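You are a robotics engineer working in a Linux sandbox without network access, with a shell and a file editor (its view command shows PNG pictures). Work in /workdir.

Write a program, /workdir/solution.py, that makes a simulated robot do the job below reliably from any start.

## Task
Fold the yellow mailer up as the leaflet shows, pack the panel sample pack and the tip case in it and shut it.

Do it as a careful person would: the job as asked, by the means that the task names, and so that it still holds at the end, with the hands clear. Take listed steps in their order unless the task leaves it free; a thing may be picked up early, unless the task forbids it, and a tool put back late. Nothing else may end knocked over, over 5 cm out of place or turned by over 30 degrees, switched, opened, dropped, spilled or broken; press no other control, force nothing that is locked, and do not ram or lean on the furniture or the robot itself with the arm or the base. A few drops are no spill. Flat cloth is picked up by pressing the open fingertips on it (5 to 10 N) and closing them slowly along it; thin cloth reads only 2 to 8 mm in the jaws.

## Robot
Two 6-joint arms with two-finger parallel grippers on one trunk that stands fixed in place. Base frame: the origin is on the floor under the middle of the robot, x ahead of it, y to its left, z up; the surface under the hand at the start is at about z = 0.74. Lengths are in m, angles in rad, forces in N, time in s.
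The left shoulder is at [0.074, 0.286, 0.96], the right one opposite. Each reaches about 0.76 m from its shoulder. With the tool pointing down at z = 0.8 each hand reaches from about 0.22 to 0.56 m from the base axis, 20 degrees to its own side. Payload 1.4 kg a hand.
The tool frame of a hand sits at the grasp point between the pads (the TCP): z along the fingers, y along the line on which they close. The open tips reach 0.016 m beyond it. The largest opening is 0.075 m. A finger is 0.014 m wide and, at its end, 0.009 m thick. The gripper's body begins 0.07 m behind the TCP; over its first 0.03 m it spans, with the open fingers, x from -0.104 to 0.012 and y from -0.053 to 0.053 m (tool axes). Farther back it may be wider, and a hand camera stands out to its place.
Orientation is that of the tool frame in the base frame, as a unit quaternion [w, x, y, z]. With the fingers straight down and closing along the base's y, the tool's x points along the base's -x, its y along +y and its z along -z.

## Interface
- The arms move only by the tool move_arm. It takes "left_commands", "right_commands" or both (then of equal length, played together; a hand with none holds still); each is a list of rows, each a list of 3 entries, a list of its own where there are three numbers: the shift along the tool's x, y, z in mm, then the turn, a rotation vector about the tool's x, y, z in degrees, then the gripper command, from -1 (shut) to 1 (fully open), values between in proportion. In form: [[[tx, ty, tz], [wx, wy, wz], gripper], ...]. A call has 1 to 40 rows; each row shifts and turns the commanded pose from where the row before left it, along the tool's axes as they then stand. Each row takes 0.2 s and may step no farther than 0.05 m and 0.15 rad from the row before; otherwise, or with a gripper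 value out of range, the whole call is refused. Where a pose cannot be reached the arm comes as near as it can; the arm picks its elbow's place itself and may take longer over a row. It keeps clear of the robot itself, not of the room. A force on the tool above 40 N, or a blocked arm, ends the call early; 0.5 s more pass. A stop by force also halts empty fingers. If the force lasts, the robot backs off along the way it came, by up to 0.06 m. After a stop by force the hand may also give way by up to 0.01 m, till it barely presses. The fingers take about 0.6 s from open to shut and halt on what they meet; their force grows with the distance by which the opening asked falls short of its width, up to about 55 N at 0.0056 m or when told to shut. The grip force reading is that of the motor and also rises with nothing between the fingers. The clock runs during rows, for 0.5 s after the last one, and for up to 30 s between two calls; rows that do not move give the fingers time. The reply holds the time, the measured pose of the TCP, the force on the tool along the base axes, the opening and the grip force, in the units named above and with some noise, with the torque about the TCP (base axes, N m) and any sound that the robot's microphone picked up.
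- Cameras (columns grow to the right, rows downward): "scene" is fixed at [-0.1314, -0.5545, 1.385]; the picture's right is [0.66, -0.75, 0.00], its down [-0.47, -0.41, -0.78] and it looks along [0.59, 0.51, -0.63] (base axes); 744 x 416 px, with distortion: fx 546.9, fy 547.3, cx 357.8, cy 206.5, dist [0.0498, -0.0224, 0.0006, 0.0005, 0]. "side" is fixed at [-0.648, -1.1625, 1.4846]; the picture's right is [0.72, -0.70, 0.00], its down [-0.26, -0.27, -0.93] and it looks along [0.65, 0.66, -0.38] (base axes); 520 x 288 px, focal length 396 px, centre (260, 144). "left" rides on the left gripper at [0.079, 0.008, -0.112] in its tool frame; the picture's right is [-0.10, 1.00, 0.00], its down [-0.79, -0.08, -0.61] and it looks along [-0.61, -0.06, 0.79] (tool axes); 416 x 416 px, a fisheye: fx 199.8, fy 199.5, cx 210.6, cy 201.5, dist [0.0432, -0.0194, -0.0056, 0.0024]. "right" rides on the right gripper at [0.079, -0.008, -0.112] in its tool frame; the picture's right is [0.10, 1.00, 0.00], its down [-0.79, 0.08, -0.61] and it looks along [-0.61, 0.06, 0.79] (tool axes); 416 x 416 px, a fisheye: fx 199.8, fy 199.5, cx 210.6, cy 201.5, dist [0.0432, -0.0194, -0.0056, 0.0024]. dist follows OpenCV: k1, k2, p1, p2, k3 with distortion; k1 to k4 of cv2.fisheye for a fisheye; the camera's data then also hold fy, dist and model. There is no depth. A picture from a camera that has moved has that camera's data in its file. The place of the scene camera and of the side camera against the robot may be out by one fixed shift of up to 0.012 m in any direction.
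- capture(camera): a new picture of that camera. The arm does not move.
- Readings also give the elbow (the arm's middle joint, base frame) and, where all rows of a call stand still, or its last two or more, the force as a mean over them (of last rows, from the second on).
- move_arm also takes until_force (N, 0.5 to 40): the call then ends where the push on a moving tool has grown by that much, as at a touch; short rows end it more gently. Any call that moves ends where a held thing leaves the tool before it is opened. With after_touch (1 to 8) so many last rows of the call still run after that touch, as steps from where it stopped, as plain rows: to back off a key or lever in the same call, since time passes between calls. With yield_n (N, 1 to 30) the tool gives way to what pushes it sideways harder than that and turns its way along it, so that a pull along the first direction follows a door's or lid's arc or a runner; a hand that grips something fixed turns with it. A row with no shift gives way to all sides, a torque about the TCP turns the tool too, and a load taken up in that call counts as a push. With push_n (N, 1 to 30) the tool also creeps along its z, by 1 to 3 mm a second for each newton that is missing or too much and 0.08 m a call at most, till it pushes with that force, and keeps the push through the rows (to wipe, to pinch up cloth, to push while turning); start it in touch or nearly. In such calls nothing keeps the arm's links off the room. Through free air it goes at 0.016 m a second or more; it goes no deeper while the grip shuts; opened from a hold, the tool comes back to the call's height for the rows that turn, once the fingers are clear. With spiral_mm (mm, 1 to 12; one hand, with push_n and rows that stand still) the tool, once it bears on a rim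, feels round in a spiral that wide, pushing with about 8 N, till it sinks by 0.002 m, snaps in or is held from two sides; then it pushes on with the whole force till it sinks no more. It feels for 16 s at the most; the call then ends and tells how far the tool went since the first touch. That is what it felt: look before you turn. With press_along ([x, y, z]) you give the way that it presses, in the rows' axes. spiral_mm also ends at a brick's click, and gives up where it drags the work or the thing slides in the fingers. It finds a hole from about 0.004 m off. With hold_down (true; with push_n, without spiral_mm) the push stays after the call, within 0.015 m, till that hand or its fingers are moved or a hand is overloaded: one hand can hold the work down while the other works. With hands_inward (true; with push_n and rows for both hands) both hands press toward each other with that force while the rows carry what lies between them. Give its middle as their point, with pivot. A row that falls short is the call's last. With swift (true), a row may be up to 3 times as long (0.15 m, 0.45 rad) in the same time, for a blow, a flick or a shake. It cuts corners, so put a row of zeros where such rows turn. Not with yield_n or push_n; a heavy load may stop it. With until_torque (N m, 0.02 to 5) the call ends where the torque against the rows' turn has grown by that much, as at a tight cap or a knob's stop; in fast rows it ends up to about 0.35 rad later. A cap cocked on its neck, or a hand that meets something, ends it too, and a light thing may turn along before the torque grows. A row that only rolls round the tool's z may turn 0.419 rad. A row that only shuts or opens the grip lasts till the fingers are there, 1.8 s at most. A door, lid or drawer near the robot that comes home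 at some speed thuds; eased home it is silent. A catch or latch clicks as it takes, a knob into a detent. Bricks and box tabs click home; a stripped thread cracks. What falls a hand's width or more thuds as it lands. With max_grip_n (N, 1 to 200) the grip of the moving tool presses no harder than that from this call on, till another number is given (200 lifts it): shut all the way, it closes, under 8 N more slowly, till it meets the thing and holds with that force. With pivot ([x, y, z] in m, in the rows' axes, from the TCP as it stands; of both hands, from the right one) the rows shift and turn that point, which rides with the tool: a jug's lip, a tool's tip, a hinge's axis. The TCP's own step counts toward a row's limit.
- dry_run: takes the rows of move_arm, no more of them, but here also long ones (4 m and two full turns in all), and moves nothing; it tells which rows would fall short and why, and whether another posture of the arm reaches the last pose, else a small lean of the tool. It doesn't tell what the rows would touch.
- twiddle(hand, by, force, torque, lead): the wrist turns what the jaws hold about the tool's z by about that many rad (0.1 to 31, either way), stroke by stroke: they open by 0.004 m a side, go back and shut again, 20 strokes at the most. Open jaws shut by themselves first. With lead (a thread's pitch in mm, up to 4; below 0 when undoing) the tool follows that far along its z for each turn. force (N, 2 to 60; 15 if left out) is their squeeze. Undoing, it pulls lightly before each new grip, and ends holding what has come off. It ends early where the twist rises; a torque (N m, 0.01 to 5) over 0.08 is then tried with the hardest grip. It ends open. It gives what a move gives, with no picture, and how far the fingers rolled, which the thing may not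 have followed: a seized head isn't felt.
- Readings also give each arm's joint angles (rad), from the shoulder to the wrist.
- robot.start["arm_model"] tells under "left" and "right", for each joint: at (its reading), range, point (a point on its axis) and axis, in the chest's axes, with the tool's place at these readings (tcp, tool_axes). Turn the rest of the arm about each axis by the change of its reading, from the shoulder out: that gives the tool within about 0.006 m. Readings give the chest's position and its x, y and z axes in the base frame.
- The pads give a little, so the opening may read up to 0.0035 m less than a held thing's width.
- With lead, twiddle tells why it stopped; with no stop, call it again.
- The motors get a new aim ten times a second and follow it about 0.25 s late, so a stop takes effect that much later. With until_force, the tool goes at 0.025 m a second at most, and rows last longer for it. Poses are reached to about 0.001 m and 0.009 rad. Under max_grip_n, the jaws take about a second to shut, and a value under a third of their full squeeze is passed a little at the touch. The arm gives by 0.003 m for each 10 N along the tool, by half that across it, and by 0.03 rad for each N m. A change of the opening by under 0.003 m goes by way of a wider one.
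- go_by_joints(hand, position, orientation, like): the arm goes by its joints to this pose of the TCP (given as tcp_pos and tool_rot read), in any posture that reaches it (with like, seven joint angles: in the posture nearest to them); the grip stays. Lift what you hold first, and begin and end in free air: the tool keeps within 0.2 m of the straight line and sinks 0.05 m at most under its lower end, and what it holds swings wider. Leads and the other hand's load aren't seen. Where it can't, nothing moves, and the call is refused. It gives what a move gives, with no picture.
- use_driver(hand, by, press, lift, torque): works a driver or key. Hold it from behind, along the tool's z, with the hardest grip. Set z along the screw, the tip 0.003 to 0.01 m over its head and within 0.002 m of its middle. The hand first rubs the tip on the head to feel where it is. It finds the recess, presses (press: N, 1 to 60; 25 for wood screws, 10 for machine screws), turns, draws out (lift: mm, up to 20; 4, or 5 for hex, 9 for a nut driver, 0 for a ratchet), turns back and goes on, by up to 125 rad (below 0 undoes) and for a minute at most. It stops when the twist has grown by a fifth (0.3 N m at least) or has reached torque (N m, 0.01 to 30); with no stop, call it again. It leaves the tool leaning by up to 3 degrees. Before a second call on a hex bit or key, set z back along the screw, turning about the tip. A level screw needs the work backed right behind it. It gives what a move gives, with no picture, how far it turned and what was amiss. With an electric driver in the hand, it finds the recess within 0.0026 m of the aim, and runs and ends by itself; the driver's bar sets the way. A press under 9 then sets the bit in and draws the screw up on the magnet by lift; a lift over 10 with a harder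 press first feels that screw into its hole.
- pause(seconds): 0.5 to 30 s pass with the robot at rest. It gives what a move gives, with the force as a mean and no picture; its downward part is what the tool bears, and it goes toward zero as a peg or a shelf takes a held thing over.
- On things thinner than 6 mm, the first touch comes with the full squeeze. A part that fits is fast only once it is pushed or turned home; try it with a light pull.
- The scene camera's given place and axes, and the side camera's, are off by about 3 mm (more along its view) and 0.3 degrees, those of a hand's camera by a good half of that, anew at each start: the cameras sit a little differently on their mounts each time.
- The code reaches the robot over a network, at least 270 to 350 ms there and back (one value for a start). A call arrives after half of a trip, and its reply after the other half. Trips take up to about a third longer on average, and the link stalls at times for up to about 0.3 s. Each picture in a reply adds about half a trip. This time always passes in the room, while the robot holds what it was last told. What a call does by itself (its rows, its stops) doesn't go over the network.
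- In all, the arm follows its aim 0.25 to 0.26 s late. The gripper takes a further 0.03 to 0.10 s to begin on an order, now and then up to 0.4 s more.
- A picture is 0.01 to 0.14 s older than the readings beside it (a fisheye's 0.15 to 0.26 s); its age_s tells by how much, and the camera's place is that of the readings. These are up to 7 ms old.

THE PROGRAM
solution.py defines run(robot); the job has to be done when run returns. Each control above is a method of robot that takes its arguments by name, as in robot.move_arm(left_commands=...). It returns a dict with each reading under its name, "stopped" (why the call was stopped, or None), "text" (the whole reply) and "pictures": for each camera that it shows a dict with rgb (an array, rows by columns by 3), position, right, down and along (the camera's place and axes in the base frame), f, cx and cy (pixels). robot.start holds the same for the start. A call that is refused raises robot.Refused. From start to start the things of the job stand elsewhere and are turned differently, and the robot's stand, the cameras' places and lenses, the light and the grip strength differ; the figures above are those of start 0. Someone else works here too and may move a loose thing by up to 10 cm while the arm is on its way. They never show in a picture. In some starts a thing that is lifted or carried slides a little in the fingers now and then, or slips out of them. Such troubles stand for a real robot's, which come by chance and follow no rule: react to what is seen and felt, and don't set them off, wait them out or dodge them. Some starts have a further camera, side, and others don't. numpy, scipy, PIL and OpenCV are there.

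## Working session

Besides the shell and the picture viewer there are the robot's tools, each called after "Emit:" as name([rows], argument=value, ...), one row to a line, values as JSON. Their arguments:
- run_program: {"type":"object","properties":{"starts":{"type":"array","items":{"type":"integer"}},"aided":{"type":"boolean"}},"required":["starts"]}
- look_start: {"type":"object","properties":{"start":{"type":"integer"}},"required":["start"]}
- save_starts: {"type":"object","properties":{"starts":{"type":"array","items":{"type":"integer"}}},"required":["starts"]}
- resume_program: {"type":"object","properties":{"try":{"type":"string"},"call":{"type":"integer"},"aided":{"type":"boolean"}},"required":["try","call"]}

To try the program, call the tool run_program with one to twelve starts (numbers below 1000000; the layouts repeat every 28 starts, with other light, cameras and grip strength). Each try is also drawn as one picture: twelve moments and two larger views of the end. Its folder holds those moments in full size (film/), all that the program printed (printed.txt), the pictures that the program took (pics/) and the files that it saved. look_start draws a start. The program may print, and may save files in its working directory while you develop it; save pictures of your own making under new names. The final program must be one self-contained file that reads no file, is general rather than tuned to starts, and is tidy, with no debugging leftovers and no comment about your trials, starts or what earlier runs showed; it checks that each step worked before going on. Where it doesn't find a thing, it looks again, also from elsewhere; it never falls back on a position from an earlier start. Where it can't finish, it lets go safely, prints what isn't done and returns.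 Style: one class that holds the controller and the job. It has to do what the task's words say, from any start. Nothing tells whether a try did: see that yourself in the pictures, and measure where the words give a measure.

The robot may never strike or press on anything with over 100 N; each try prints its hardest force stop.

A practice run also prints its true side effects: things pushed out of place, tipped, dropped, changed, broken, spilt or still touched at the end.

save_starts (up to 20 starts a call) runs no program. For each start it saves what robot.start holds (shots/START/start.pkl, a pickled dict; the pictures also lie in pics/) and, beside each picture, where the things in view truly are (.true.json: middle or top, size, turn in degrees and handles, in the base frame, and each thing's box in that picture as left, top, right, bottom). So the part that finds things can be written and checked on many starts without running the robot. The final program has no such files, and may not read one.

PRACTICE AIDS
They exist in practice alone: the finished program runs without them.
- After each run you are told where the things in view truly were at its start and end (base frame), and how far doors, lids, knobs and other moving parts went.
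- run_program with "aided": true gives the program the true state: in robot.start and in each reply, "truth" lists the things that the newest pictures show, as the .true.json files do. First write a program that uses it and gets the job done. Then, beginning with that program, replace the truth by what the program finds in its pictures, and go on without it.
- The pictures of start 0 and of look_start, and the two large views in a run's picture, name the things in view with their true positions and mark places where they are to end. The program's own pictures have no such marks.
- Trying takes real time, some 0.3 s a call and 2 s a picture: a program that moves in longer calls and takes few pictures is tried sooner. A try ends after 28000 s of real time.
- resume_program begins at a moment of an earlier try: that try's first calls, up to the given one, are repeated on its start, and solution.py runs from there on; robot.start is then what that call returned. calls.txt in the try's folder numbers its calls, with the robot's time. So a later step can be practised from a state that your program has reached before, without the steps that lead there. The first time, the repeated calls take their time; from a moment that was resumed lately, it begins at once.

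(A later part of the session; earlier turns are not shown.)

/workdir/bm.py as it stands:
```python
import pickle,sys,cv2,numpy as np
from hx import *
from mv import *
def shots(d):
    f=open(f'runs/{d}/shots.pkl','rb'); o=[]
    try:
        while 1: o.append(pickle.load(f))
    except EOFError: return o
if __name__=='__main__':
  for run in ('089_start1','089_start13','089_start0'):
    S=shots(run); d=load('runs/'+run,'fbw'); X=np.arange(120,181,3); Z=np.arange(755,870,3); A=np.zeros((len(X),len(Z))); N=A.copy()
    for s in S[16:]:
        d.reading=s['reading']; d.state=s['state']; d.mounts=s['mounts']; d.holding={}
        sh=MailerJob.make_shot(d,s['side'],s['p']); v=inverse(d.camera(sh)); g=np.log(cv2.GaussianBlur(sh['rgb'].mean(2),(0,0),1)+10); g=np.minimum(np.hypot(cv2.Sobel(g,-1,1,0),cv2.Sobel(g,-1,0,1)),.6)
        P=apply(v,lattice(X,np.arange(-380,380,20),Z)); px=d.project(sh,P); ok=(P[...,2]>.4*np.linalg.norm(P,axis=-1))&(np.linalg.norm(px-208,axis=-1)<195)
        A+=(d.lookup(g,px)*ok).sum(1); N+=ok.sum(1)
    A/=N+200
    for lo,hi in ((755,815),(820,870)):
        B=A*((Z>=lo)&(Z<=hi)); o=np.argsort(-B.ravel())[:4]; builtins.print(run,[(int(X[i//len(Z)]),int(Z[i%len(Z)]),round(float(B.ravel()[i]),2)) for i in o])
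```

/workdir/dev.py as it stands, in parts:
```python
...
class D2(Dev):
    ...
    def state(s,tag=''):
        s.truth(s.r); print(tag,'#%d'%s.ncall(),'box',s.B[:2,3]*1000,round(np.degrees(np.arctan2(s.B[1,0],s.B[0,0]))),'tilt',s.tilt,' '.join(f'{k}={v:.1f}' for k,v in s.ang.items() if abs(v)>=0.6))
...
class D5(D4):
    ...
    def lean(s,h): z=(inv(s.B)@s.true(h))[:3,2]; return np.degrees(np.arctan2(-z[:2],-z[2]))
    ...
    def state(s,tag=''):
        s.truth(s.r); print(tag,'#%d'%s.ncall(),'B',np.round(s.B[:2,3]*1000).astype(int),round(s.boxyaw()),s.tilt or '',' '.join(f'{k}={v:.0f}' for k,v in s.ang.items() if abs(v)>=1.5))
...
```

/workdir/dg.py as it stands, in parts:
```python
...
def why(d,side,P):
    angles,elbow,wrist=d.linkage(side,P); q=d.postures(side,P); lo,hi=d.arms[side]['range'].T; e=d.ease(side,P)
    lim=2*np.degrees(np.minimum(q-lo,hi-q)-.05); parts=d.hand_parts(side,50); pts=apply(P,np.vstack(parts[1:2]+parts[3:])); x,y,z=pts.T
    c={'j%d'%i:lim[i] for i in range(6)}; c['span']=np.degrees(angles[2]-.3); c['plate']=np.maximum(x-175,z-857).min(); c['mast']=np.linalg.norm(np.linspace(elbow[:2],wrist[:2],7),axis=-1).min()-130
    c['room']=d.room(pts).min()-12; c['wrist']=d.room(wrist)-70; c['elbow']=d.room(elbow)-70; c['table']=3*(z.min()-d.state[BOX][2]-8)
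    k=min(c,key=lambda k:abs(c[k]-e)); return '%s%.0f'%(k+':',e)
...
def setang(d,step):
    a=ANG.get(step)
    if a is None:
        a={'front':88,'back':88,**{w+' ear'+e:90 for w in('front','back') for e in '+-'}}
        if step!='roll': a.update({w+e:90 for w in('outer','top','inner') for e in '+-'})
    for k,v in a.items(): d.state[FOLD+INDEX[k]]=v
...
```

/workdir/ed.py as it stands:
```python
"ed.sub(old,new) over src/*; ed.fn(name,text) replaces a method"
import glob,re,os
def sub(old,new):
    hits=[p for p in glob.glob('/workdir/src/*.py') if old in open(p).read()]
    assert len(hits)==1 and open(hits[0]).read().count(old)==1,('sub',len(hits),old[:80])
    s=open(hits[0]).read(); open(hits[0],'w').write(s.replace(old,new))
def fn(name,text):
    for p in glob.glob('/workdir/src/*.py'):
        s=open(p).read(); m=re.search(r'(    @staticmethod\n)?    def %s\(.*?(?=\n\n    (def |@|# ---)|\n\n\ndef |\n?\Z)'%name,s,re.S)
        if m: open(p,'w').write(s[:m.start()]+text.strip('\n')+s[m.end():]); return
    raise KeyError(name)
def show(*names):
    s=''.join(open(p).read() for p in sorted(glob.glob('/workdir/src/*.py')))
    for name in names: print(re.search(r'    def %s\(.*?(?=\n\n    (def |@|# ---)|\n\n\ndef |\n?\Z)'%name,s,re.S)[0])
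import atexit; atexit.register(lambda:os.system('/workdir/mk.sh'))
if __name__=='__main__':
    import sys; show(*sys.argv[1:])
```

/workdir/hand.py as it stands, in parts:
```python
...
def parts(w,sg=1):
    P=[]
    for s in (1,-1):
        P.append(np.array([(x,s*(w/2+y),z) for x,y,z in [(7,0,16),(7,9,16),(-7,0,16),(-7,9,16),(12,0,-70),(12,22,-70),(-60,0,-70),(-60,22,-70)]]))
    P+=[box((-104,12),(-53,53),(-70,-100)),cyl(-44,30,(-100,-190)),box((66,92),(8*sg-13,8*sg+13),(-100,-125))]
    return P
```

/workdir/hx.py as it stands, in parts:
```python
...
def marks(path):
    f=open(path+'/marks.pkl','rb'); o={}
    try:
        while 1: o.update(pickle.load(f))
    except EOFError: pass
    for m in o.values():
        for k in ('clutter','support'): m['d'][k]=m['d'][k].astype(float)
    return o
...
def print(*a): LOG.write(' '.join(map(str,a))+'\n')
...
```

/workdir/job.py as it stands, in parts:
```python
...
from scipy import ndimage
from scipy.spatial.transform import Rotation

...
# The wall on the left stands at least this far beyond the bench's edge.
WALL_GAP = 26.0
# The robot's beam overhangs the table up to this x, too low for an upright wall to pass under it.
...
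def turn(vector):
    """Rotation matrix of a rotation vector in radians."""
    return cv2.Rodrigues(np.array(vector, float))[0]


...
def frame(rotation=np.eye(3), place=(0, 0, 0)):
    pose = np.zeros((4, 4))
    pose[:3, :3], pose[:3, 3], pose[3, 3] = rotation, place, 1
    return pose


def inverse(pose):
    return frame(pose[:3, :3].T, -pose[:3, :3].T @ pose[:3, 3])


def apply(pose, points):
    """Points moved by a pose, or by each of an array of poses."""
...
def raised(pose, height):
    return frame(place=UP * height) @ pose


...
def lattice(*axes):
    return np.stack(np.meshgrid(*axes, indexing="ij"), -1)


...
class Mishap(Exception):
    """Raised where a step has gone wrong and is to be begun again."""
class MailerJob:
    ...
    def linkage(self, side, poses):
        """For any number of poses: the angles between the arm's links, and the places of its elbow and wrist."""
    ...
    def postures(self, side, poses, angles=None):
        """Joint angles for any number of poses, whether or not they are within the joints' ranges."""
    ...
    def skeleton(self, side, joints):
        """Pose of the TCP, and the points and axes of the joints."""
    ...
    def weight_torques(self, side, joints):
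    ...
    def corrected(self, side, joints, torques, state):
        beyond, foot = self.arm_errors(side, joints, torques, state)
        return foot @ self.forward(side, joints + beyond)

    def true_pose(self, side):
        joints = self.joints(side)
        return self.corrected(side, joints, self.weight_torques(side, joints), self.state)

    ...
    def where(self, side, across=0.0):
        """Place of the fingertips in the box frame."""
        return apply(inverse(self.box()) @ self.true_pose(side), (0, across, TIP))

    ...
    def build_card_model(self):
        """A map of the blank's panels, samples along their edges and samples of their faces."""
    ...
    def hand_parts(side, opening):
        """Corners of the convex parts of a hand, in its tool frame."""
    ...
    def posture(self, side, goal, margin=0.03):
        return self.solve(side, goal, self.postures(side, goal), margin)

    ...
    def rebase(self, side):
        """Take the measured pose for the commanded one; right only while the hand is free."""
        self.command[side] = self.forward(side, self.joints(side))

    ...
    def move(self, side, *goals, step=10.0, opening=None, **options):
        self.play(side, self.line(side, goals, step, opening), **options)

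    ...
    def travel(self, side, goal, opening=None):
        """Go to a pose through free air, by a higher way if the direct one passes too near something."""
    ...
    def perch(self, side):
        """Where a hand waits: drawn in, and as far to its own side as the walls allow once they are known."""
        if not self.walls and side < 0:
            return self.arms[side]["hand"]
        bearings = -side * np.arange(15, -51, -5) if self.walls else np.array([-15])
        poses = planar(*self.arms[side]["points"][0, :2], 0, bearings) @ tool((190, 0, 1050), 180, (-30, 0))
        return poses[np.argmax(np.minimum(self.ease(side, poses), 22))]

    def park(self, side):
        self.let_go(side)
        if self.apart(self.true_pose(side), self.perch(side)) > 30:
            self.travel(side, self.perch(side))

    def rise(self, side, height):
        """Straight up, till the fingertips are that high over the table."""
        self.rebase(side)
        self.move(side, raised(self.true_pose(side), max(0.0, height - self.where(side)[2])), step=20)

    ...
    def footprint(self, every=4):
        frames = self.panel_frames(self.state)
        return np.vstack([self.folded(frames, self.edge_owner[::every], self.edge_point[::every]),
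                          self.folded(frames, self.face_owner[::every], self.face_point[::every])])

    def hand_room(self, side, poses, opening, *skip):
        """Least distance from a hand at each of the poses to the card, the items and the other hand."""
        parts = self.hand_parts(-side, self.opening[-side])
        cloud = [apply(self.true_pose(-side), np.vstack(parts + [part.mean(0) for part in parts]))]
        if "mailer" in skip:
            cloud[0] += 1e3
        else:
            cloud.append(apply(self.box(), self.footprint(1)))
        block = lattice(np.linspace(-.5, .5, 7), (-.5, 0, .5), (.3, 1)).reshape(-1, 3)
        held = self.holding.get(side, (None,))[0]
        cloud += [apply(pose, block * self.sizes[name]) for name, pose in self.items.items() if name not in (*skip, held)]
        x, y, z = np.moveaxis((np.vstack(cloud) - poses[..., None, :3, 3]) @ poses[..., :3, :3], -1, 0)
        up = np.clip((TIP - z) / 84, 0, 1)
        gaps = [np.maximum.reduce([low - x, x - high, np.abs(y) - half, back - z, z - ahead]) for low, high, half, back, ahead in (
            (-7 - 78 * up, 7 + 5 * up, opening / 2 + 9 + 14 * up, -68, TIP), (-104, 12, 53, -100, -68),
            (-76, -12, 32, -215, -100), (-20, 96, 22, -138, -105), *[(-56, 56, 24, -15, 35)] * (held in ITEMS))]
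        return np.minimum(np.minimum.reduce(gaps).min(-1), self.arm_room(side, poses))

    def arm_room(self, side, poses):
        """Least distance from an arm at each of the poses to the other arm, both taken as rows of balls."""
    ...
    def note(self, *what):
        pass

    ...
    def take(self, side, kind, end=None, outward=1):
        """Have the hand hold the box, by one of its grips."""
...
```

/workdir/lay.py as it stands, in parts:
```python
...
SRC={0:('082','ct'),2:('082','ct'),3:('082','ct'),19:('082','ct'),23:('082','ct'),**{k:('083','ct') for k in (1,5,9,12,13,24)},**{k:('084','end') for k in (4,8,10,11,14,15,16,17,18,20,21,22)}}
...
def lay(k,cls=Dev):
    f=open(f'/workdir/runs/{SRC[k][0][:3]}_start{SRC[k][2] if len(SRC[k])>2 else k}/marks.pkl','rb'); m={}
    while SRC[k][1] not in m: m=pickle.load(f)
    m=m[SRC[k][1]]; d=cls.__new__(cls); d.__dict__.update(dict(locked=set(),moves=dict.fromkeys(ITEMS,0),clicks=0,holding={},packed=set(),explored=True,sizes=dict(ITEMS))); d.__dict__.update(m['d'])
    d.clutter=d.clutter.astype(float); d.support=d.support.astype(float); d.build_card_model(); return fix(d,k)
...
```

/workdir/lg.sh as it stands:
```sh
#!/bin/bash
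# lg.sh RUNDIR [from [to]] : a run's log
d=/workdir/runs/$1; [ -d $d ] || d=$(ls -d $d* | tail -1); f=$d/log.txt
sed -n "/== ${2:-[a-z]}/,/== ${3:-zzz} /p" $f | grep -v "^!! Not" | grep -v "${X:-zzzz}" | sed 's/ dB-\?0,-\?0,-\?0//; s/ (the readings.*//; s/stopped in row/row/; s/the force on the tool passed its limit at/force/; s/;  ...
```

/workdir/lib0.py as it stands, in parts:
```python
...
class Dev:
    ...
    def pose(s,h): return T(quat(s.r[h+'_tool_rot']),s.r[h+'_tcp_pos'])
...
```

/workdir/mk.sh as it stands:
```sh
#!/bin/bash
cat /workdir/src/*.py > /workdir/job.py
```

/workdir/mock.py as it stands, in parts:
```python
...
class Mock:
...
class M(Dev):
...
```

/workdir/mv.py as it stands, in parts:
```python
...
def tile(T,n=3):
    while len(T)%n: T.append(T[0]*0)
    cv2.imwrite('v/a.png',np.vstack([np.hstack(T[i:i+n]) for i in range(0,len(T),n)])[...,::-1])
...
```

```bash
cd /workdir; cat > src.txt <<'E'
{k:('090','rfw') for k in (1,26,3,4,23,21,9,12,17,22,24)}
E
cat > q.py <<'E'
from dg import *
import re,glob
def balls(s,side,poses):
    _,elbow,wrist=s.linkage(side,poses); knuckle=wrist-60*poses[...,:3,2]
    hand=apply(poses,[(-44,0,-150),(-75,0,-90),(-20,0,-90),(70,0,-120)])
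    return np.concatenate([np.linspace(elbow,knuckle,5,axis=-2),wrist[...,None,:],hand],-2)
def gap(d,side,a,b):
    D=np.linalg.norm(balls(d,side,a)[:,None]-balls(d,-side,b),axis=-1); return '%.0f%s'%(D.min()-95,tuple(map(int,np.unravel_index(D.argmin(),D.shape))))
def mir(d,side,tip,f,lean): return d.at((side*tip[0],*tip[1:]),90+side*(f-90),(side*lean[0],lean[1]))
for r in sorted(glob.glob('runs/08[5-9]_*')+glob.glob('runs/090_*')):
    L=open(r+'/log.txt').read()
    for m in re.finditer(r'room book \S+ \[([^\]]*)\](?:(?!room book).)*?front w\S+ g\d+ #\d+ (-?\d+)[^\n]*\n(?:   see[^\n]*\n)*pinned[^\n]*\n(.*?)(?=swing106|!!)',L,re.S):
        d=lay(int(r.split('start')[1])%28) if int(r.split('start')[1])%28 in SRC else None
        if d is None: continue
        d.state[BOX]=np.array(m[1].split(),float); side=1 if int(m[2])>0 else -1
        pin=mir(d,side,(-60,100,5),180,(-38,14)); sw=[mir(d,side,t,0,l) for t,l in (((52,20,128),(0,8)),((52,78,124),(0,12)))]
        print(r[5:],d.state[BOX][[0,1,3]],side,*[gap(d,side,p,pin) for p in sw],'ARM'*m[3].count('other arm'))
d=lay(1)
for pl in ((328,-80,741,-104),(328,-76,741,-102),(323,-85,741,-101)):
    d.state[BOX]=pl; print([why(d,-1,mir(d,1,(-60,100,z),180,(-38,14))) for z in (5,70,130)],d.walls)
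E
python3 q.py 2>&1 | tail -40
```

```text
085_start21 [ 326. -134.  291.] 1 50(7, 7) 14(7, 7) 
085_start4 [336. -76. -92.] 1 50(7, 7) 14(7, 7) 
085_start4 [ 307. -114.  -63.] 1 50(7, 7) 14(7, 7) 
085_start9 [ 320. -123.  -77.] 1 50(7, 7) 14(7, 7) 
089_start1 [ 310. -106.  -62.] 1 50(7, 7) 14(7, 7) 
089_start13 [ 332. -181.  -81.] 1 50(7, 7) 14(7, 7) 
089_start19 [ 326.  135. -103.] -1 50(7, 7) 14(7, 7) 
089_start4 [ 313.  134. -115.] -1 50(7, 7) 14(7, 7) 
089_start9 [ 320. -108.  -81.] 1 50(7, 7) 14(7, 7) 
090_start1 [ 323.  -85. -101.] 1 50(7, 7) 14(7, 7) 
090_start12 [ 319. -106.  270.] 1 50(7, 7) 14(7, 7) 
090_start17 [ 334. -222.  -79.] 1 50(7, 7) 14(7, 7) 
090_start21 [ 332. -182.  -54.] 1 50(7, 7) 14(7, 7) ARMARM
090_start21 [ 325. -177.  -55.] 1 50(7, 7) 14(7, 7) ARMARM
090_start26 [ 329. -178.  -50.] 1 50(7, 7) 14(7, 7) ARM
090_start4 [327.  -8. -70.] -1 50(7, 2) 14(7, 7) ARM
090_start4 [326.  -9. -70.] -1 50(7, 2) 14(7, 7) ARMARM
090_start9 [325. -85. -96.] 1 50(7, 7) 14(7, 7) 
['span:7', 'span:-4', 'span:-27'] [(array([ 0.1, -1. ]), np.float64(749.359575543422)), (array([ 0.9, -0.5]), np.float64(787.2184043945092)), (array([0.7, 0.7]), np.float64(533.217847782717))]
['span:15', 'span:9', 'span:-18'] [(array([ 0.1, -1. ]), np.float64(749.359575543422)), (array([ 0.9, -0.5]), np.float64(787.2184043945092)), (array([0.7, 0.7]), np.float64(533.217847782717))]
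['span:19', 'span:13', 'span:-4'] [(array([ 0.1, -1. ]), np.float64(749.359575543422)), (array([ 0.9, -0.5]), np.float64(787.2184043945092)), (array([0.7, 0.7]), np.float64(533.217847782717))]
```

```bash
cd /workdir; grep -h "STOP" runs/090_start{1,26,4,21,17}/log.txt | grep -v "left the tool" | cut -c1-150 | sort | uniq -c | sort -rn | head -5;  grep -h "blocked" runs/090_start{1,26}/printed.txt runs/090_start26/log.txt| head -3; cat > q.py <<'E'
from mock import *
from bm import shots
def at(run,mark,n):
    d=M.__new__(M); d.__dict__.update(marks('runs/'+run)[mark]['d']); d.build_card_model()
    if n:
        s=[s for s in shots(run) if s['n']<=n][-1]; d.state=s['state']; d.reading=s['reading']; d.holding=s['holding']; d.items=s['items']
    d.robot=Mock(d); return d
def walls(d,side,P):
    a,e,w=d.linkage(side,P); n,o=max(d.walls,key=lambda w:w[0][1]); parts=d.hand_parts(side,0)
    return 'b%.2f h%.0f c%.0f w%.0f e%.0f'%(a[2],(o-apply(P,np.vstack(parts[:6]))[:,:2]@n).min(),(o-apply(P,parts[6])[:,:2]@n).min(),o-w[:2]@n,o-e[:2]@n)
if __name__=='__main__':
  d=at('090_start26','flbe2',0); print('26',walls(d,1,d.true_pose(1)),d.reading['right_ft_force'],why(d,1,d.true_pose(1)))
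  for mk,n in (('fbw3',205),('fbw4',242)):
    d=at('090_start1',mk,n); d.opening={-1:75,1:0}
    def play(side,path,**k):
        for i,(p,o) in enumerate(path):
            q=d.posture(side,p)[0]; P=d.corrected(side,q,d.weight_torques(side,q),d.state); print(i+1,walls(d,side,P),'arm%.0f'%d.hand_room(side,P,0),end=' | ') if 5<i<14 else 0
        print(len(path)); raise Mishap
    d.play=play
    with contextlib.suppress(Mishap): d.pin(-1,(60,100),(38,14),18)
  for mk,n in (('fbw',109),('psp',549)):
    d=at('090_start1',mk,n); s=[s for s in shots('090_start1') if s['n']<=n][-1]; P=d.true_pose(1); G=raised(P,-20)@frame(place=(0,0,50)); print(s['by'][-2:],walls(d,1,G),apply(G,(0,0,TIP)),G[:3,2],s['things']['panel sample pack']['centre'],d.gauge)
E
python3 q.py; python3 ed.py forward
```

```text
      1   STOP#482 stopped in row 11 (left hand): the force on the tool passed its limit at 40 N (the readings are from after the
      1   STOP#461 stopped in row 12 (left hand): the force on the tool passed its limit at 40 N (the readings are from after the
      1   STOP#342 stopped in row 4 (right hand): the force on the tool passed its limit at 40 N (the readings are from after the
      1   STOP#341 stopped in row 3 (right hand): the force on the tool passed its limit at 40 N (the readings are from after the
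      1   STOP#340 stopped in row 3 (right hand): the force on the tool passed its limit at 40 N (the readings are from after the
While folding the back wall: stopped in row 12 (left hand): the arm was blocked.
While folding the back wall: stopped in row 9 (left hand): the arm was blocked.
While folding the back wall: stopped in row 6 (right hand): the arm was blocked (arm near 
26 b-0.06 h54 c55 w137 e361 [-3.2, -1.2, -3.5] span:-20
    def forward(self, side, joints):
        return self.skeleton(side, joints)[0]Traceback (most recent call last):
  File "/workdir/q.py", line 20, in <module>
    with contextlib.suppress(Mishap): d.pin(-1,(60,100),(38,14),18)
                                      ~~~~~^^^^^^^^^^^^^^^^^^^^^^^^
  File "/workdir/job.py", line 1254, in pin
    self.approach(side, pose(70), 0)
    ~~~~~~~~~~~~~^^^^^^^^^^^^^^^^^^^
  File "/workdir/job.py", line 1238, in approach
    self.travel(side, pose, opening)
    ~~~~~~~~~~~^^^^^^^^^^^^^^^^^^^^^
  File "/workdir/job.py", line 790, in travel
    self.play(side, [(pose, opening) for pose in best[1]], slack=45)
    ~~~~~~~~~^^^^^^^^^^^^^^^^^^^^^^^^^^^^^^^^^^^^^^^^^^^^^^^^^^^^^^^
  File "/workdir/q.py", line 17, in play
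    q=d.posture(side,p)[0]; P=d.corrected(side,q,d.weight_torques(side,q),d.state); print(i+1,walls(d,side,P),'arm%.0f'%d.hand_room(side,P,0),end=' | ') if 5<i<14 else 0
                                                                                    ~~~~~^^^^^^^^^^^^^^^^^^^^^^^^^^^^^^^^^^^^^^^^^^^^^^^^^^^^^^^^^^^^^^^
TypeError: print() got an unexpected keyword argument 'end'
```

```bash
cd /workdir; sed -i "s/'arm%.0f'%d.hand_room(side,P,0),end=' | ') if/'arm%.0f'%d.hand_room(side,P,0)) if/" q.py; python3 q.py | tr '\n' '|'; echo; grep -rh "arm near" runs/*/log.txt | head -2; python3 ed.py skeleton
```

```text
26 b-0.06 h54 c55 w137 e361 [-3.2, -1.2, -3.5] span:-20|7 b1.25 h1 c75 w96 e292 arm264|8 b1.16 h-4 c64 w84 e273 arm269|9 b1.08 h-6 c54 w74 e256 arm253|10 b0.99 h-6 c46 w66 e241 arm238|11 b0.91 h-3 c40 w59 e227 arm223|12 b0.82 h1 c35 w55 e215 arm208|13 b0.74 h4 c29 w52 e205 arm195|14 b0.66 h4 c19 w53 e197 arm183|27|7 b1.31 h9 c79 w100 e298 arm266|8 b1.23 h8 c70 w91 e281 arm255|9 b1.16 h9 c63 w84 e265 arm235|10 b1.09 h14 c57 w78 e251 arm216|11 b1.01 h20 c54 w74 e239 arm212|12 b0.94 h22 c45 w72 e228 arm206|13 b0.87 h22 c34 w73 e219 arm198|14 b0.79 h25 c27 w75 e213 arm187|27|['pick', 'sight_item'] b0.78 h64 c156 w176 e445 [610.1 -17.1 756.1] [ 0.5  0.4 -0.8] [0.623, -0.005, 0.749] [10.5  6.  -0.8  1.3]|['look', 'look'] b0.60 h51 c143 w162 e437 [623.2 -10.9 757.4] [ 0.5  0.4 -0.8] [0.631, -0.004, 0.749] [10.5  6.  -0.8  1.3]|
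  STOP#188 stopped in row 3 (right hand): the arm was blocked (arm near the robot's body); the commanded pose is now the 
  STOP#168 stopped in row 6 (right hand): the arm was blocked (arm near the robot's body); the commanded pose is now the 
    def skeleton(self, side, joints):
        """Pose of the TCP, and the points and axes of the joints."""
        arm, pose, points, axes = self.arms[side], np.eye(4), [], []
        for point, axis, angle in zip(arm["points"], arm["axes"], joints - arm["zero"]):
            points.append(pose[:3, :3] @ point + pose[:3, 3])
            axes.append(pose[:3, :3] @ axis)
            rotation = turn(axis * angle)
            pose = pose @ frame(rotation, point - rotation @ point)
        return pose @ arm["hand"], np.array(points), np.array(axes)
```

```bash
cd /workdir; for k in 24 9 12; do ./lg.sh 090_start$k ftf flw | grep "^t[0-9]\|reached\|end\|see" | sed 's/w0.0 g4. //; s/lead.*#/#/' | tail -6; done; grep -h "^pinched" runs/090*/log.txt | grep -v "ln-\?[0-9],-3" | cut -c1-70; for f in runs/08[5-9]*/log.txt runs/090*/log.txt; do python3 - $f <<'E'
import sys,re
L=open(sys.argv[1]).read()
if '== rrw' in L:
    a=L[:L.index('== flbe')]; b=L[:L.index('== rrw')]; print(re.findall(r' F=(\d+)',a)[-1]+'/'+str(L.count('== rrw'))+str(L.count('== rlw')),end=' ')
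E
done; python3 ed.py scan misfit agreement
```

```text
t95 miss4 #562 -1,16,165 ln15,-20 F0,2,5 dB1,-8,-3 tuck=95
t112 miss4 #564 -1,18,154 ln16,-25 F1,-1,5 dB1,-8,-3 tuck=113
reached 112 #565 dB1,-7,-3 
   see#570 watch wrong0.02  t+84/90 
   see#571 watch  t+84/90 
 end #571 tuck=65 w-=0
t95 miss3 #582 2,23,170 ln15,-21 F2,0,4 dB2,-14,-3 tuck=91
t112 miss3 #585 1,24,158 ln16,-25 F-1,5,3 dB1,-14,-3 tuck=110
reached 112 #586 dB1,-14,-3 
   see#591 watch wrong0.03  t+84/91 
   see#592 watch  t+84/91 
 end #592 lid=1 tuck=62
t95 miss4 #523 1,30,172 ln16,-21 F0,2,6 dB-0,-13,-3 tuck=92
t112 miss1 #527 1,26,159 ln16,-26 F-2,5,1 dB-0,-13,-3 tuck=113
reached 111 #528 dB-0,-13,-3 
   see#533 watch wrong0.03  t+83/91 
   see#534 watch  t+83/91 
 end #534 tuck=65
pinched w4.0 g51 #487 56,59,100 ln55,7 F2,1,1 lid=-0 w+=172
pinched w5.7 g18 #574 -52,57,105 ln-66,5 F0,2,0 w-=172 tuck=61
pinched w4.2 g52 #536 55,57,101 ln55,5 F2,-2,1 lid=2 w+=172
pinched w5.2 g16 #643 -53,56,104 ln-66,6 F3,4,0 w-=172
pinched w5.3 g8 #529 57,56,103 ln54,4 F2,1,0 dB-4,1,0 w+=172 lid=-2
pinched w3.0 g1 #591 -59,53,99 ln-64,-4 F-8,5,1 dB14,10,-4 w-=97
pinched w4.4 g4 #543 60,61,100 ln55,6 F2,-1,0 dB-4,-1,0 w+=172
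pinched w4.8 g7 #621 -57,57,102 ln-65,3 F-1,2,0 w-=172 lid=-0
87/21 70/11 94/11 92/14 93/12 77/11 93/11 73/11 93/11 94/11 75/11 74/11 76/11 72/11 75/11 81/11     def scan(self, shot, name, expected):
        """Try a crease at every angle, and take one that explains the picture so much better that it outweighs the surprise."""
        angles, scores, state = np.r_[self.angle(name), -42:130:7], [], self.state.copy()
        for state[FOLD + INDEX[name]] in angles:
            scores.append(self.agreement(shot, state) - abs(state[FOLD + INDEX[name]] - expected) / 5)
        if max(scores) > scores[0] + 3:
            return angles[np.argmax(scores)]
    def misfit(self, shot):
        """How much of the card's outline, and of the card seen there, is not covered by the other."""
        mask = self.outline(shot, self.state)
        labels = ndimage.label(ndimage.binary_opening(shot["evidence"] > 0, np.ones((3, 3))))[0]
        shares = np.bincount(labels[mask], minlength=labels.max() + 1) / np.bincount(labels.ravel())
        seen = (shares > .3)[labels] & (labels > 0)
        wrong = ndimage.binary_opening(mask & (shot["evidence"] < 0) | seen & ~mask, np.ones((5, 5)))
        return wrong.sum() / ((mask & (shot["evidence"] != 0)).sum() + 2000)
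    def agreement(self, shot, state):
        """How well a state explains a picture: card where there should be card, and edges where there should be edges."""
        pixels, normals = self.seen_edges(shot, state)[2:]
        edges = np.clip(self.edge_strength(shot, pixels, normals, 2)[1].max(1), 0, .25) * 4 - .5 if len(pixels) else 0
        return np.sum(edges) / 2 + shot["evidence"][self.outline(shot, state)].sum() / 40
```

```bash
cd /workdir; cat > e_.py <<'E'
from ed import *
sub("WALL_GAP = 26.0","WALL_GAP = 20.0")
sub("from scipy.spatial.transform import Rotation","from scipy.sparse.csgraph import shortest_path\nfrom scipy.spatial.transform import Rotation")
fn("sweep",'''    def between(self, side, start, target):
        """Poses on the way from one posture to another by the joints, in steps that a row may take."""
        arm, count = self.arms[side], 1
        while True:
            poses = np.eye(4)
            for point, axis, angles in zip(arm["points"], arm["axes"], np.linspace(start - arm["zero"], target - arm["zero"], count + 1).T):
                turns = np.tile(np.eye(4), (count + 1, 1, 1))
                turns[:, :3, :3] = Rotation.from_rotvec(np.outer(angles, axis)).as_matrix()
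                poses = poses @ frame(place=point) @ turns @ frame(place=-point)
            poses = poses @ arm["hand"]
            steps = np.linalg.inv(poses[:-1]) @ poses[1:]
            longest = max(np.linalg.norm(steps[:, :3, 3], axis=1).max() / 36, Rotation.from_matrix(steps[:, :3, :3]).magnitude().max() / .13)
            if longest <= 1:
                return poses[1:]
            count = int(count * longest) + 1

    def drawn_in(self, side, pose, least=0):
        """A pose moved toward the arm's foot, till the arm is not nearly straight. There its force readings run wild."""
        inward = (self.arms[side]["points"][0] - apply(pose, (0, 0, -200))) * (1, 1, 0)
        poses = np.array([frame(place=inward * shift / np.linalg.norm(inward)) @ pose for shift in range(least, 260, 15)])
        return poses[np.argmax(self.linkage(side, poses)[0][:, 2] > .7)]

    def relaxed(self, side, pose):
        """A pose leaned a little about the fingertips, if that gives the arm the room that it lacks."""
        if self.ease(side, pose) > 6:
            return pose
        leans, tip = lattice(*[np.arange(-16, 17, 4)] * 2, 0).reshape(-1, 3), frame(place=apply(pose, (0, 0, TIP)))
        poses = np.array([tip @ frame(turn(np.radians(lean))) @ inverse(tip) @ pose for lean in leans])
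        lost = np.minimum(self.hand_room(side, poses, 40) - min(self.hand_room(side, pose, 40), 15), 0)
        return poses[np.argmax(np.minimum(self.ease(side, poses), 8) + lost - np.linalg.norm(leans, axis=1) / 4)]
''')
fn("travel",'''    def travel(self, side, goal, opening=None, come_what_may=False):
        """Go to a pose through free air, by the shortest way over a few stations that keeps clear of everything."""
        if self.explored and not come_what_may and self.ease(side, goal) < -25:
            raise Mishap(f"the {HAND[side]} arm has no room")
        self.rebase(side)
        ends, opening = np.array([self.true_pose(side), goal]), self.opening[side] if opening is None else opening

        def margins(poses):
            own, room = self.margins(side, poses)
            return np.stack([own, np.minimum(room + 12, self.hand_room(side, poses, max(opening, self.opening[side])))], -1)

        def lack(poses):
            poses = poses @ inverse(self.command[side]) @ ends[0]
            away = np.linalg.norm(apply(poses, (0, 0, -60))[:, None] - apply(ends, (0, 0, -60)), axis=-1)[..., None]
            wanted = np.minimum((at_ends - (4, 3) + away * (.1, .2)).min(1), (0, 28))
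            return max(0, (wanted - margins(poses)).max())

        stations = [self.perch(side)]
        for end in ends:
            lifted = [raised(end, max(30, self.state[BOX][2] + height - end[2, 3])) for height in (130, 200, 270)]
            stations += [self.drawn_in(side, pose) for pose in [end @ frame(place=(0, 0, -60)), *lifted]] + [self.drawn_in(side, lifted[2], 120)]
        joints = np.vstack([self.joints(side), self.posture(side, self.aim(side, goal))[0],
                            np.clip(self.postures(side, np.array(stations)), *(self.arms[side]["range"] + (.1, -.1)).T)])
        costs, at_ends, legs = np.linalg.norm((joints[:, None] - joints) * (350, 350, 300, 200, 200, 80), axis=-1) + 40, margins(ends), {}
        while True:
            before, way = shortest_path(costs, indices=0, return_predecessors=True)[1], [1]
            while way[0]:
                way.insert(0, before[way[0]])
            way = list(zip(way, way[1:]))
            if all(leg in legs for leg in way):
                break
            for leg in set(way) - set(legs):
                poses = self.between(side, *joints[list(leg)])
                legs[leg] = poses, lack(poses)
                costs[leg] += 25 * legs[leg][1] + 2 * legs[leg][1] ** 2
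        self.note("lack %.0f" % max(legs[leg][1] for leg in way)) if max(legs[leg][1] for leg in way) > 10 else 0
        if self.explored and not come_what_may and max(legs[leg][1] for leg in way) > 32:
            raise Mishap(f"the {HAND[side]} hand finds no free way")
        self.play(side, [(pose, opening) for leg in way for pose in (*legs[leg][0], legs[leg][0][-1])], slack=45)
''')
sub("self.travel(side, self.perch(side))","self.travel(side, self.perch(side), come_what_may=True)")
sub("self.move(side, raised(self.true_pose(side), max(0.0, height - self.where(side)[2])), step=20)",
    "self.move(side, self.relaxed(side, raised(self.true_pose(side), max(0.0, height - self.where(side)[2]))), step=20, slack=30)")
fn("ease",'''    def margins(self, side, poses):
        """How far (about mm) each pose is from the arm's limits and the robot's own body, and how far from the room."""
        angles, elbow, wrist = self.linkage(side, poses)
        joints, (low, high) = self.postures(side, poses, angles), self.arms[side]["range"].T
        own = np.array(2 * np.degrees(np.minimum(np.minimum(joints - low, high - joints).min(-1) - .05, (angles[..., 2] - .3) / 2)))
        near, parts, room = own > -14 - 1e3 * (own.size < 100), self.hand_parts(side, 50), own.copy()
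        points = np.vstack([parts[1][4:], parts[3][4:]] + [(part + part[np.arange(8) ^ 4])[:4] / 2 for part in parts[4:]] + parts[4:])
        points, elbow, wrist, foot = apply(poses[near], points), elbow[near], wrist[near], self.arms[side]["points"][0]
        x, y, z = np.moveaxis(points, -1, 0)
        body = np.minimum(np.maximum(x - 175, z - 857), np.maximum(np.sqrt((x - foot[0]) ** 2 + (y - foot[1]) ** 2) - 70, z - 1080)).min(-1)
        mast = np.linalg.norm(np.linspace(elbow[:, :2], wrist[:, :2], 7), axis=-1).min(0) - 130
        own[near] = np.minimum.reduce([own[near], body, mast, 3 * (z.min(-1) - self.state[BOX][2] - 8)])
        room[near] = np.minimum(self.room(points).min(-1) - 12, np.minimum(self.room(wrist), self.room(elbow)) - 70)
        return own, room

    def ease(self, side, poses):
        """The smaller of the margins of each pose."""
        if poses.size > 16 * 2000:
            parts = np.array_split(poses.reshape(-1, 4, 4), poses.size // 16 // 2000 + 1)
            return np.concatenate([self.ease(side, part) for part in parts]).reshape(poses.shape[:-2])
        return np.minimum(*self.margins(side, poses))[()]
''')
sub('''        parts = self.hand_parts(-side, self.opening[-side])
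        cloud = [apply(self.true_pose(-side), np.vstack(parts + [part.mean(0) for part in parts]))]
        if "mailer" in skip:
            cloud[0] += 1e3
        else:
            cloud.append(apply(self.box(), self.footprint(1)))
''','''        parts, other = self.hand_parts(-side, self.opening[-side]), self.true_pose(-side)
        cloud = [apply(other, np.vstack(parts + [part.mean(0) for part in parts])), apply(self.box(), self.footprint(1))]
        if "mailer" in skip:
            cloud, other = [cloud[0] + 1e3], self.perch(-side)
''')
sub("(-76, -12, 32, -215, -100), (-20, 96, 22","(-76, -12, 32, -290, -100), (-20, 96, 22")
sub("self.arm_room(side, poses))\n","self.arm_room(side, poses, other))\n")
fn("arm_room",'''    def arm_room(self, side, poses, others):
        """Least distance between the arms, taken as rows of balls, with one hand at each of the poses and the other at others."""
        def balls(side, poses):
            _, elbow, wrist = self.linkage(side, poses)
            knuckle = wrist - 60 * poses[..., :3, 2]
            hand = apply(poses, [(-44, 0, -175), (-44, 0, -125), (70, 0, -120), *lattice((-82, -10), (-31, 31), -88).reshape(-1, 3)])
            return np.concatenate([np.linspace(elbow, knuckle, 6, axis=-2), wrist[..., None, :], hand], -2)

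        radii = np.array([48] * 7 + [42, 42, 30] + [29] * 4)
        return (np.linalg.norm(balls(side, poses)[..., None, :] - balls(-side, others)[..., None, :, :], axis=-1) - radii - radii[:, None]).min((-1, -2))
''')
E
python3 e_.py; cat > q2.py <<'E'
from dg import *
def mir(d,side,tip,f,lean): return d.at((side*tip[0],*tip[1:]),90+side*(f-90),(side*lean[0],lean[1]))
def gap(d,side,a,b):
    def balls(side, poses):
        _, elbow, wrist = d.linkage(side, poses); knuckle = wrist - 60 * poses[..., :3, 2]
        return np.concatenate([np.linspace(elbow, knuckle, 6, axis=-2), wrist[..., None, :], apply(poses, [(-44, 0, -175), (-44, 0, -125), (70, 0, -120), *lattice((-82, -10), (-31, 31), -88).reshape(-1, 3)])], -2)
    r=np.array([48]*7+[42,42,30]+[29]*4); D=np.linalg.norm(balls(side,a)[:,None]-balls(-side,b),axis=-1)-r-r[:,None]; return '%.0f%s'%(D.min(),tuple(map(int,np.unravel_index(D.argmin(),D.shape))))
d=lay(1)
for pl,side,t in (((326,-134,291),1,''),((307,-114,-63),1,''),((310,-106,-62),1,''),((326,135,-103),-1,''),((313,134,-115),-1,''),((323,-85,-101),1,''),((334,-222,-79),1,''),((332,-182,-54),1,'ARM27'),((329,-178,-50),1,'ARM28'),((327,-8,-70),-1,'ARM7')):
    d.state[BOX]=(*pl[:2],741,pl[2]); pin=mir(d,side,(-60,100,5),180,(-38,14))
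    print(pl,t,*[gap(d,side,mir(d,side,(52,54-108*np.cos(np.radians(a)),20+108*np.sin(np.radians(a))),0,(0,a/9)),pin) for a in (0,30,60,80,95,106)])
for pl in ((390,-231,741,-76),(400,-180,741,-86),(418,-119,741,-76)):
    d.state[BOX]=pl; print(pl,[gap(d,1,d.at((85,-15,35),-90,(0,-40)),d.at((-85,-15,35),-90,(0,-40))@frame(place=(0,0,-b))) for b in (0,30,50)])
d.state[FOLD:]=0; setang(d,'tuck'); d.state[FOLD+INDEX['wing+']]=98; d.items={}
for t in (50,65,75):
    d.state[FOLD+INDEX['tuck']]=t; print(t,[round(d.hand_room(1,d.at((85,y,z),-90,(0,-40)),36)) for y,z in ((-15,85),(-25,80),(-32,78),(-40,78),(-15,35),(-22,35))])
E
python3 q2.py
```

```text
(326, -134, 291)  70(10, 10) 54(10, 10) 39(10, 10) 33(10, 10) 32(10, 10) 33(10, 10)
(307, -114, -63)  70(10, 10) 54(10, 10) 39(10, 10) 33(10, 10) 32(10, 10) 33(10, 10)
(310, -106, -62)  70(10, 10) 54(10, 10) 39(10, 10) 33(10, 10) 32(10, 10) 33(10, 10)
(326, 135, -103)  70(11, 11) 54(11, 11) 39(11, 11) 33(11, 11) 32(11, 11) 33(11, 11)
(313, 134, -115)  70(11, 11) 54(11, 11) 39(11, 11) 33(11, 11) 32(11, 11) 33(11, 11)
(323, -85, -101)  70(10, 10) 54(10, 10) 39(10, 10) 33(10, 10) 32(10, 10) 33(10, 10)
(334, -222, -79)  70(10, 10) 54(10, 10) 39(10, 10) 33(10, 10) 32(10, 10) 33(10, 10)
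(332, -182, -54) ARM27 70(10, 10) 54(10, 10) 39(10, 10) 33(10, 10) 32(10, 10) 33(10, 10)
(329, -178, -50) ARM28 70(10, 10) 54(10, 10) 39(10, 10) 33(10, 10) 32(10, 10) 33(10, 10)
(327, -8, -70) ARM7 70(11, 11) 54(11, 11) 39(11, 11) 33(11, 11) 32(11, 11) 33(11, 11)
(390, -231, 741, -76) ['50(11, 10)', '54(11, 10)', '57(3, 5)']
(400, -180, 741, -86) ['50(11, 10)', '54(13, 12)', '61(13, 12)']
(418, -119, 741, -76) ['50(11, 10)', '54(11, 10)', '61(11, 10)']
50 [15, 12, 10, 10, -18, -19]
65 [15, 12, 10, 10, -18, -19]
75 [15, 12, 10, 10, -18, -19]
```

```bash
cd /workdir; cat >> q2.py <<'E'
def segs(d,side,P):
    q=d.posture(side,P)[0]; T,pts,_=d.skeleton(side,q); pts=np.vstack([pts,T[:3,3]]); return np.vstack([np.linspace(a,b,6)[:-1] for a,b in zip(pts,pts[1:])]+[apply(T,[(-90,0,-85),(79,0,-112)])]),pts
def near(d,side,a,b):
    (A,pa),(B,pb)=segs(d,side,a),segs(d,-side,b); D=np.linalg.norm(A[:,None]-B,axis=-1); D[-2:,-2:]=999; i,j=np.unravel_index(D[:25,:25].argmin(),(25,25)); k,l=np.unravel_index(D.argmin(),D.shape); return '%.0f(%.1f,%.1f) %.0f(%.1f,%.1f)'%(D[i,j],i/5,j/5,D.min(),k/5,l/5)
print('----',d.arms[1]['points'].round().tolist(),d.arms[1]['hand'][:3,3])
for pl,side,t in (((326,135,-103),-1,''),((310,-106,-62),1,''),((332,-182,-54),1,'ARM27'),((327,-8,-70),-1,'ARM7')):
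    d.state[BOX]=(*pl[:2],741,pl[2]); pin=mir(d,side,(-60,100,5),180,(-38,14))
    print(pl,t,*[near(d,side,mir(d,side,(52,54-108*np.cos(np.radians(a)),20+108*np.sin(np.radians(a))),0,(0,a/9)),pin) for a in (0,35,95)],sep=' | ')
for pl in ((390,-231,741,-76),(418,-119,741,-76)):
    d.state[BOX]=pl; print(pl,[near(d,1,d.at((85,-15,35),-90,(0,-40)),d.at((-85,-15,35),-90,(0,-40))@frame(place=(0,0,-b))) for b in (0,40)])
E
python3 q2.py | sed -n '/----/,$p'
```

```text
---- [[61.0, -299.0, 919.0], [80.0, -294.0, 960.0], [140.0, -276.0, 1216.0], [381.0, -206.0, 1193.0], [420.0, -195.0, 1119.0], [382.0, -206.0, 1084.0]] [ 338.5 -205.4  952.6]Traceback (most recent call last):
  File "/workdir/q2.py", line 24, in <module>
    print(pl,t,*[near(d,side,mir(d,side,(52,54-108*np.cos(np.radians(a)),20+108*np.sin(np.radians(a))),0,(0,a/9)),pin) for a in (0,35,95)],sep=' | ')
    ~~~~~^^^^^^^^^^^^^^^^^^^^^^^^^^^^^^^^^^^^^^^^^^^^^^^^^^^^^^^^^^^^^^^^^^^^^^^^^^^^^^^^^^^^^^^^^^^^^^^^^^^^^^^^^^^^^^^^^^^^^^^^^^^^^^^^^^^^^^^^^^^^
TypeError: print() got an unexpected keyword argument 'sep'
```

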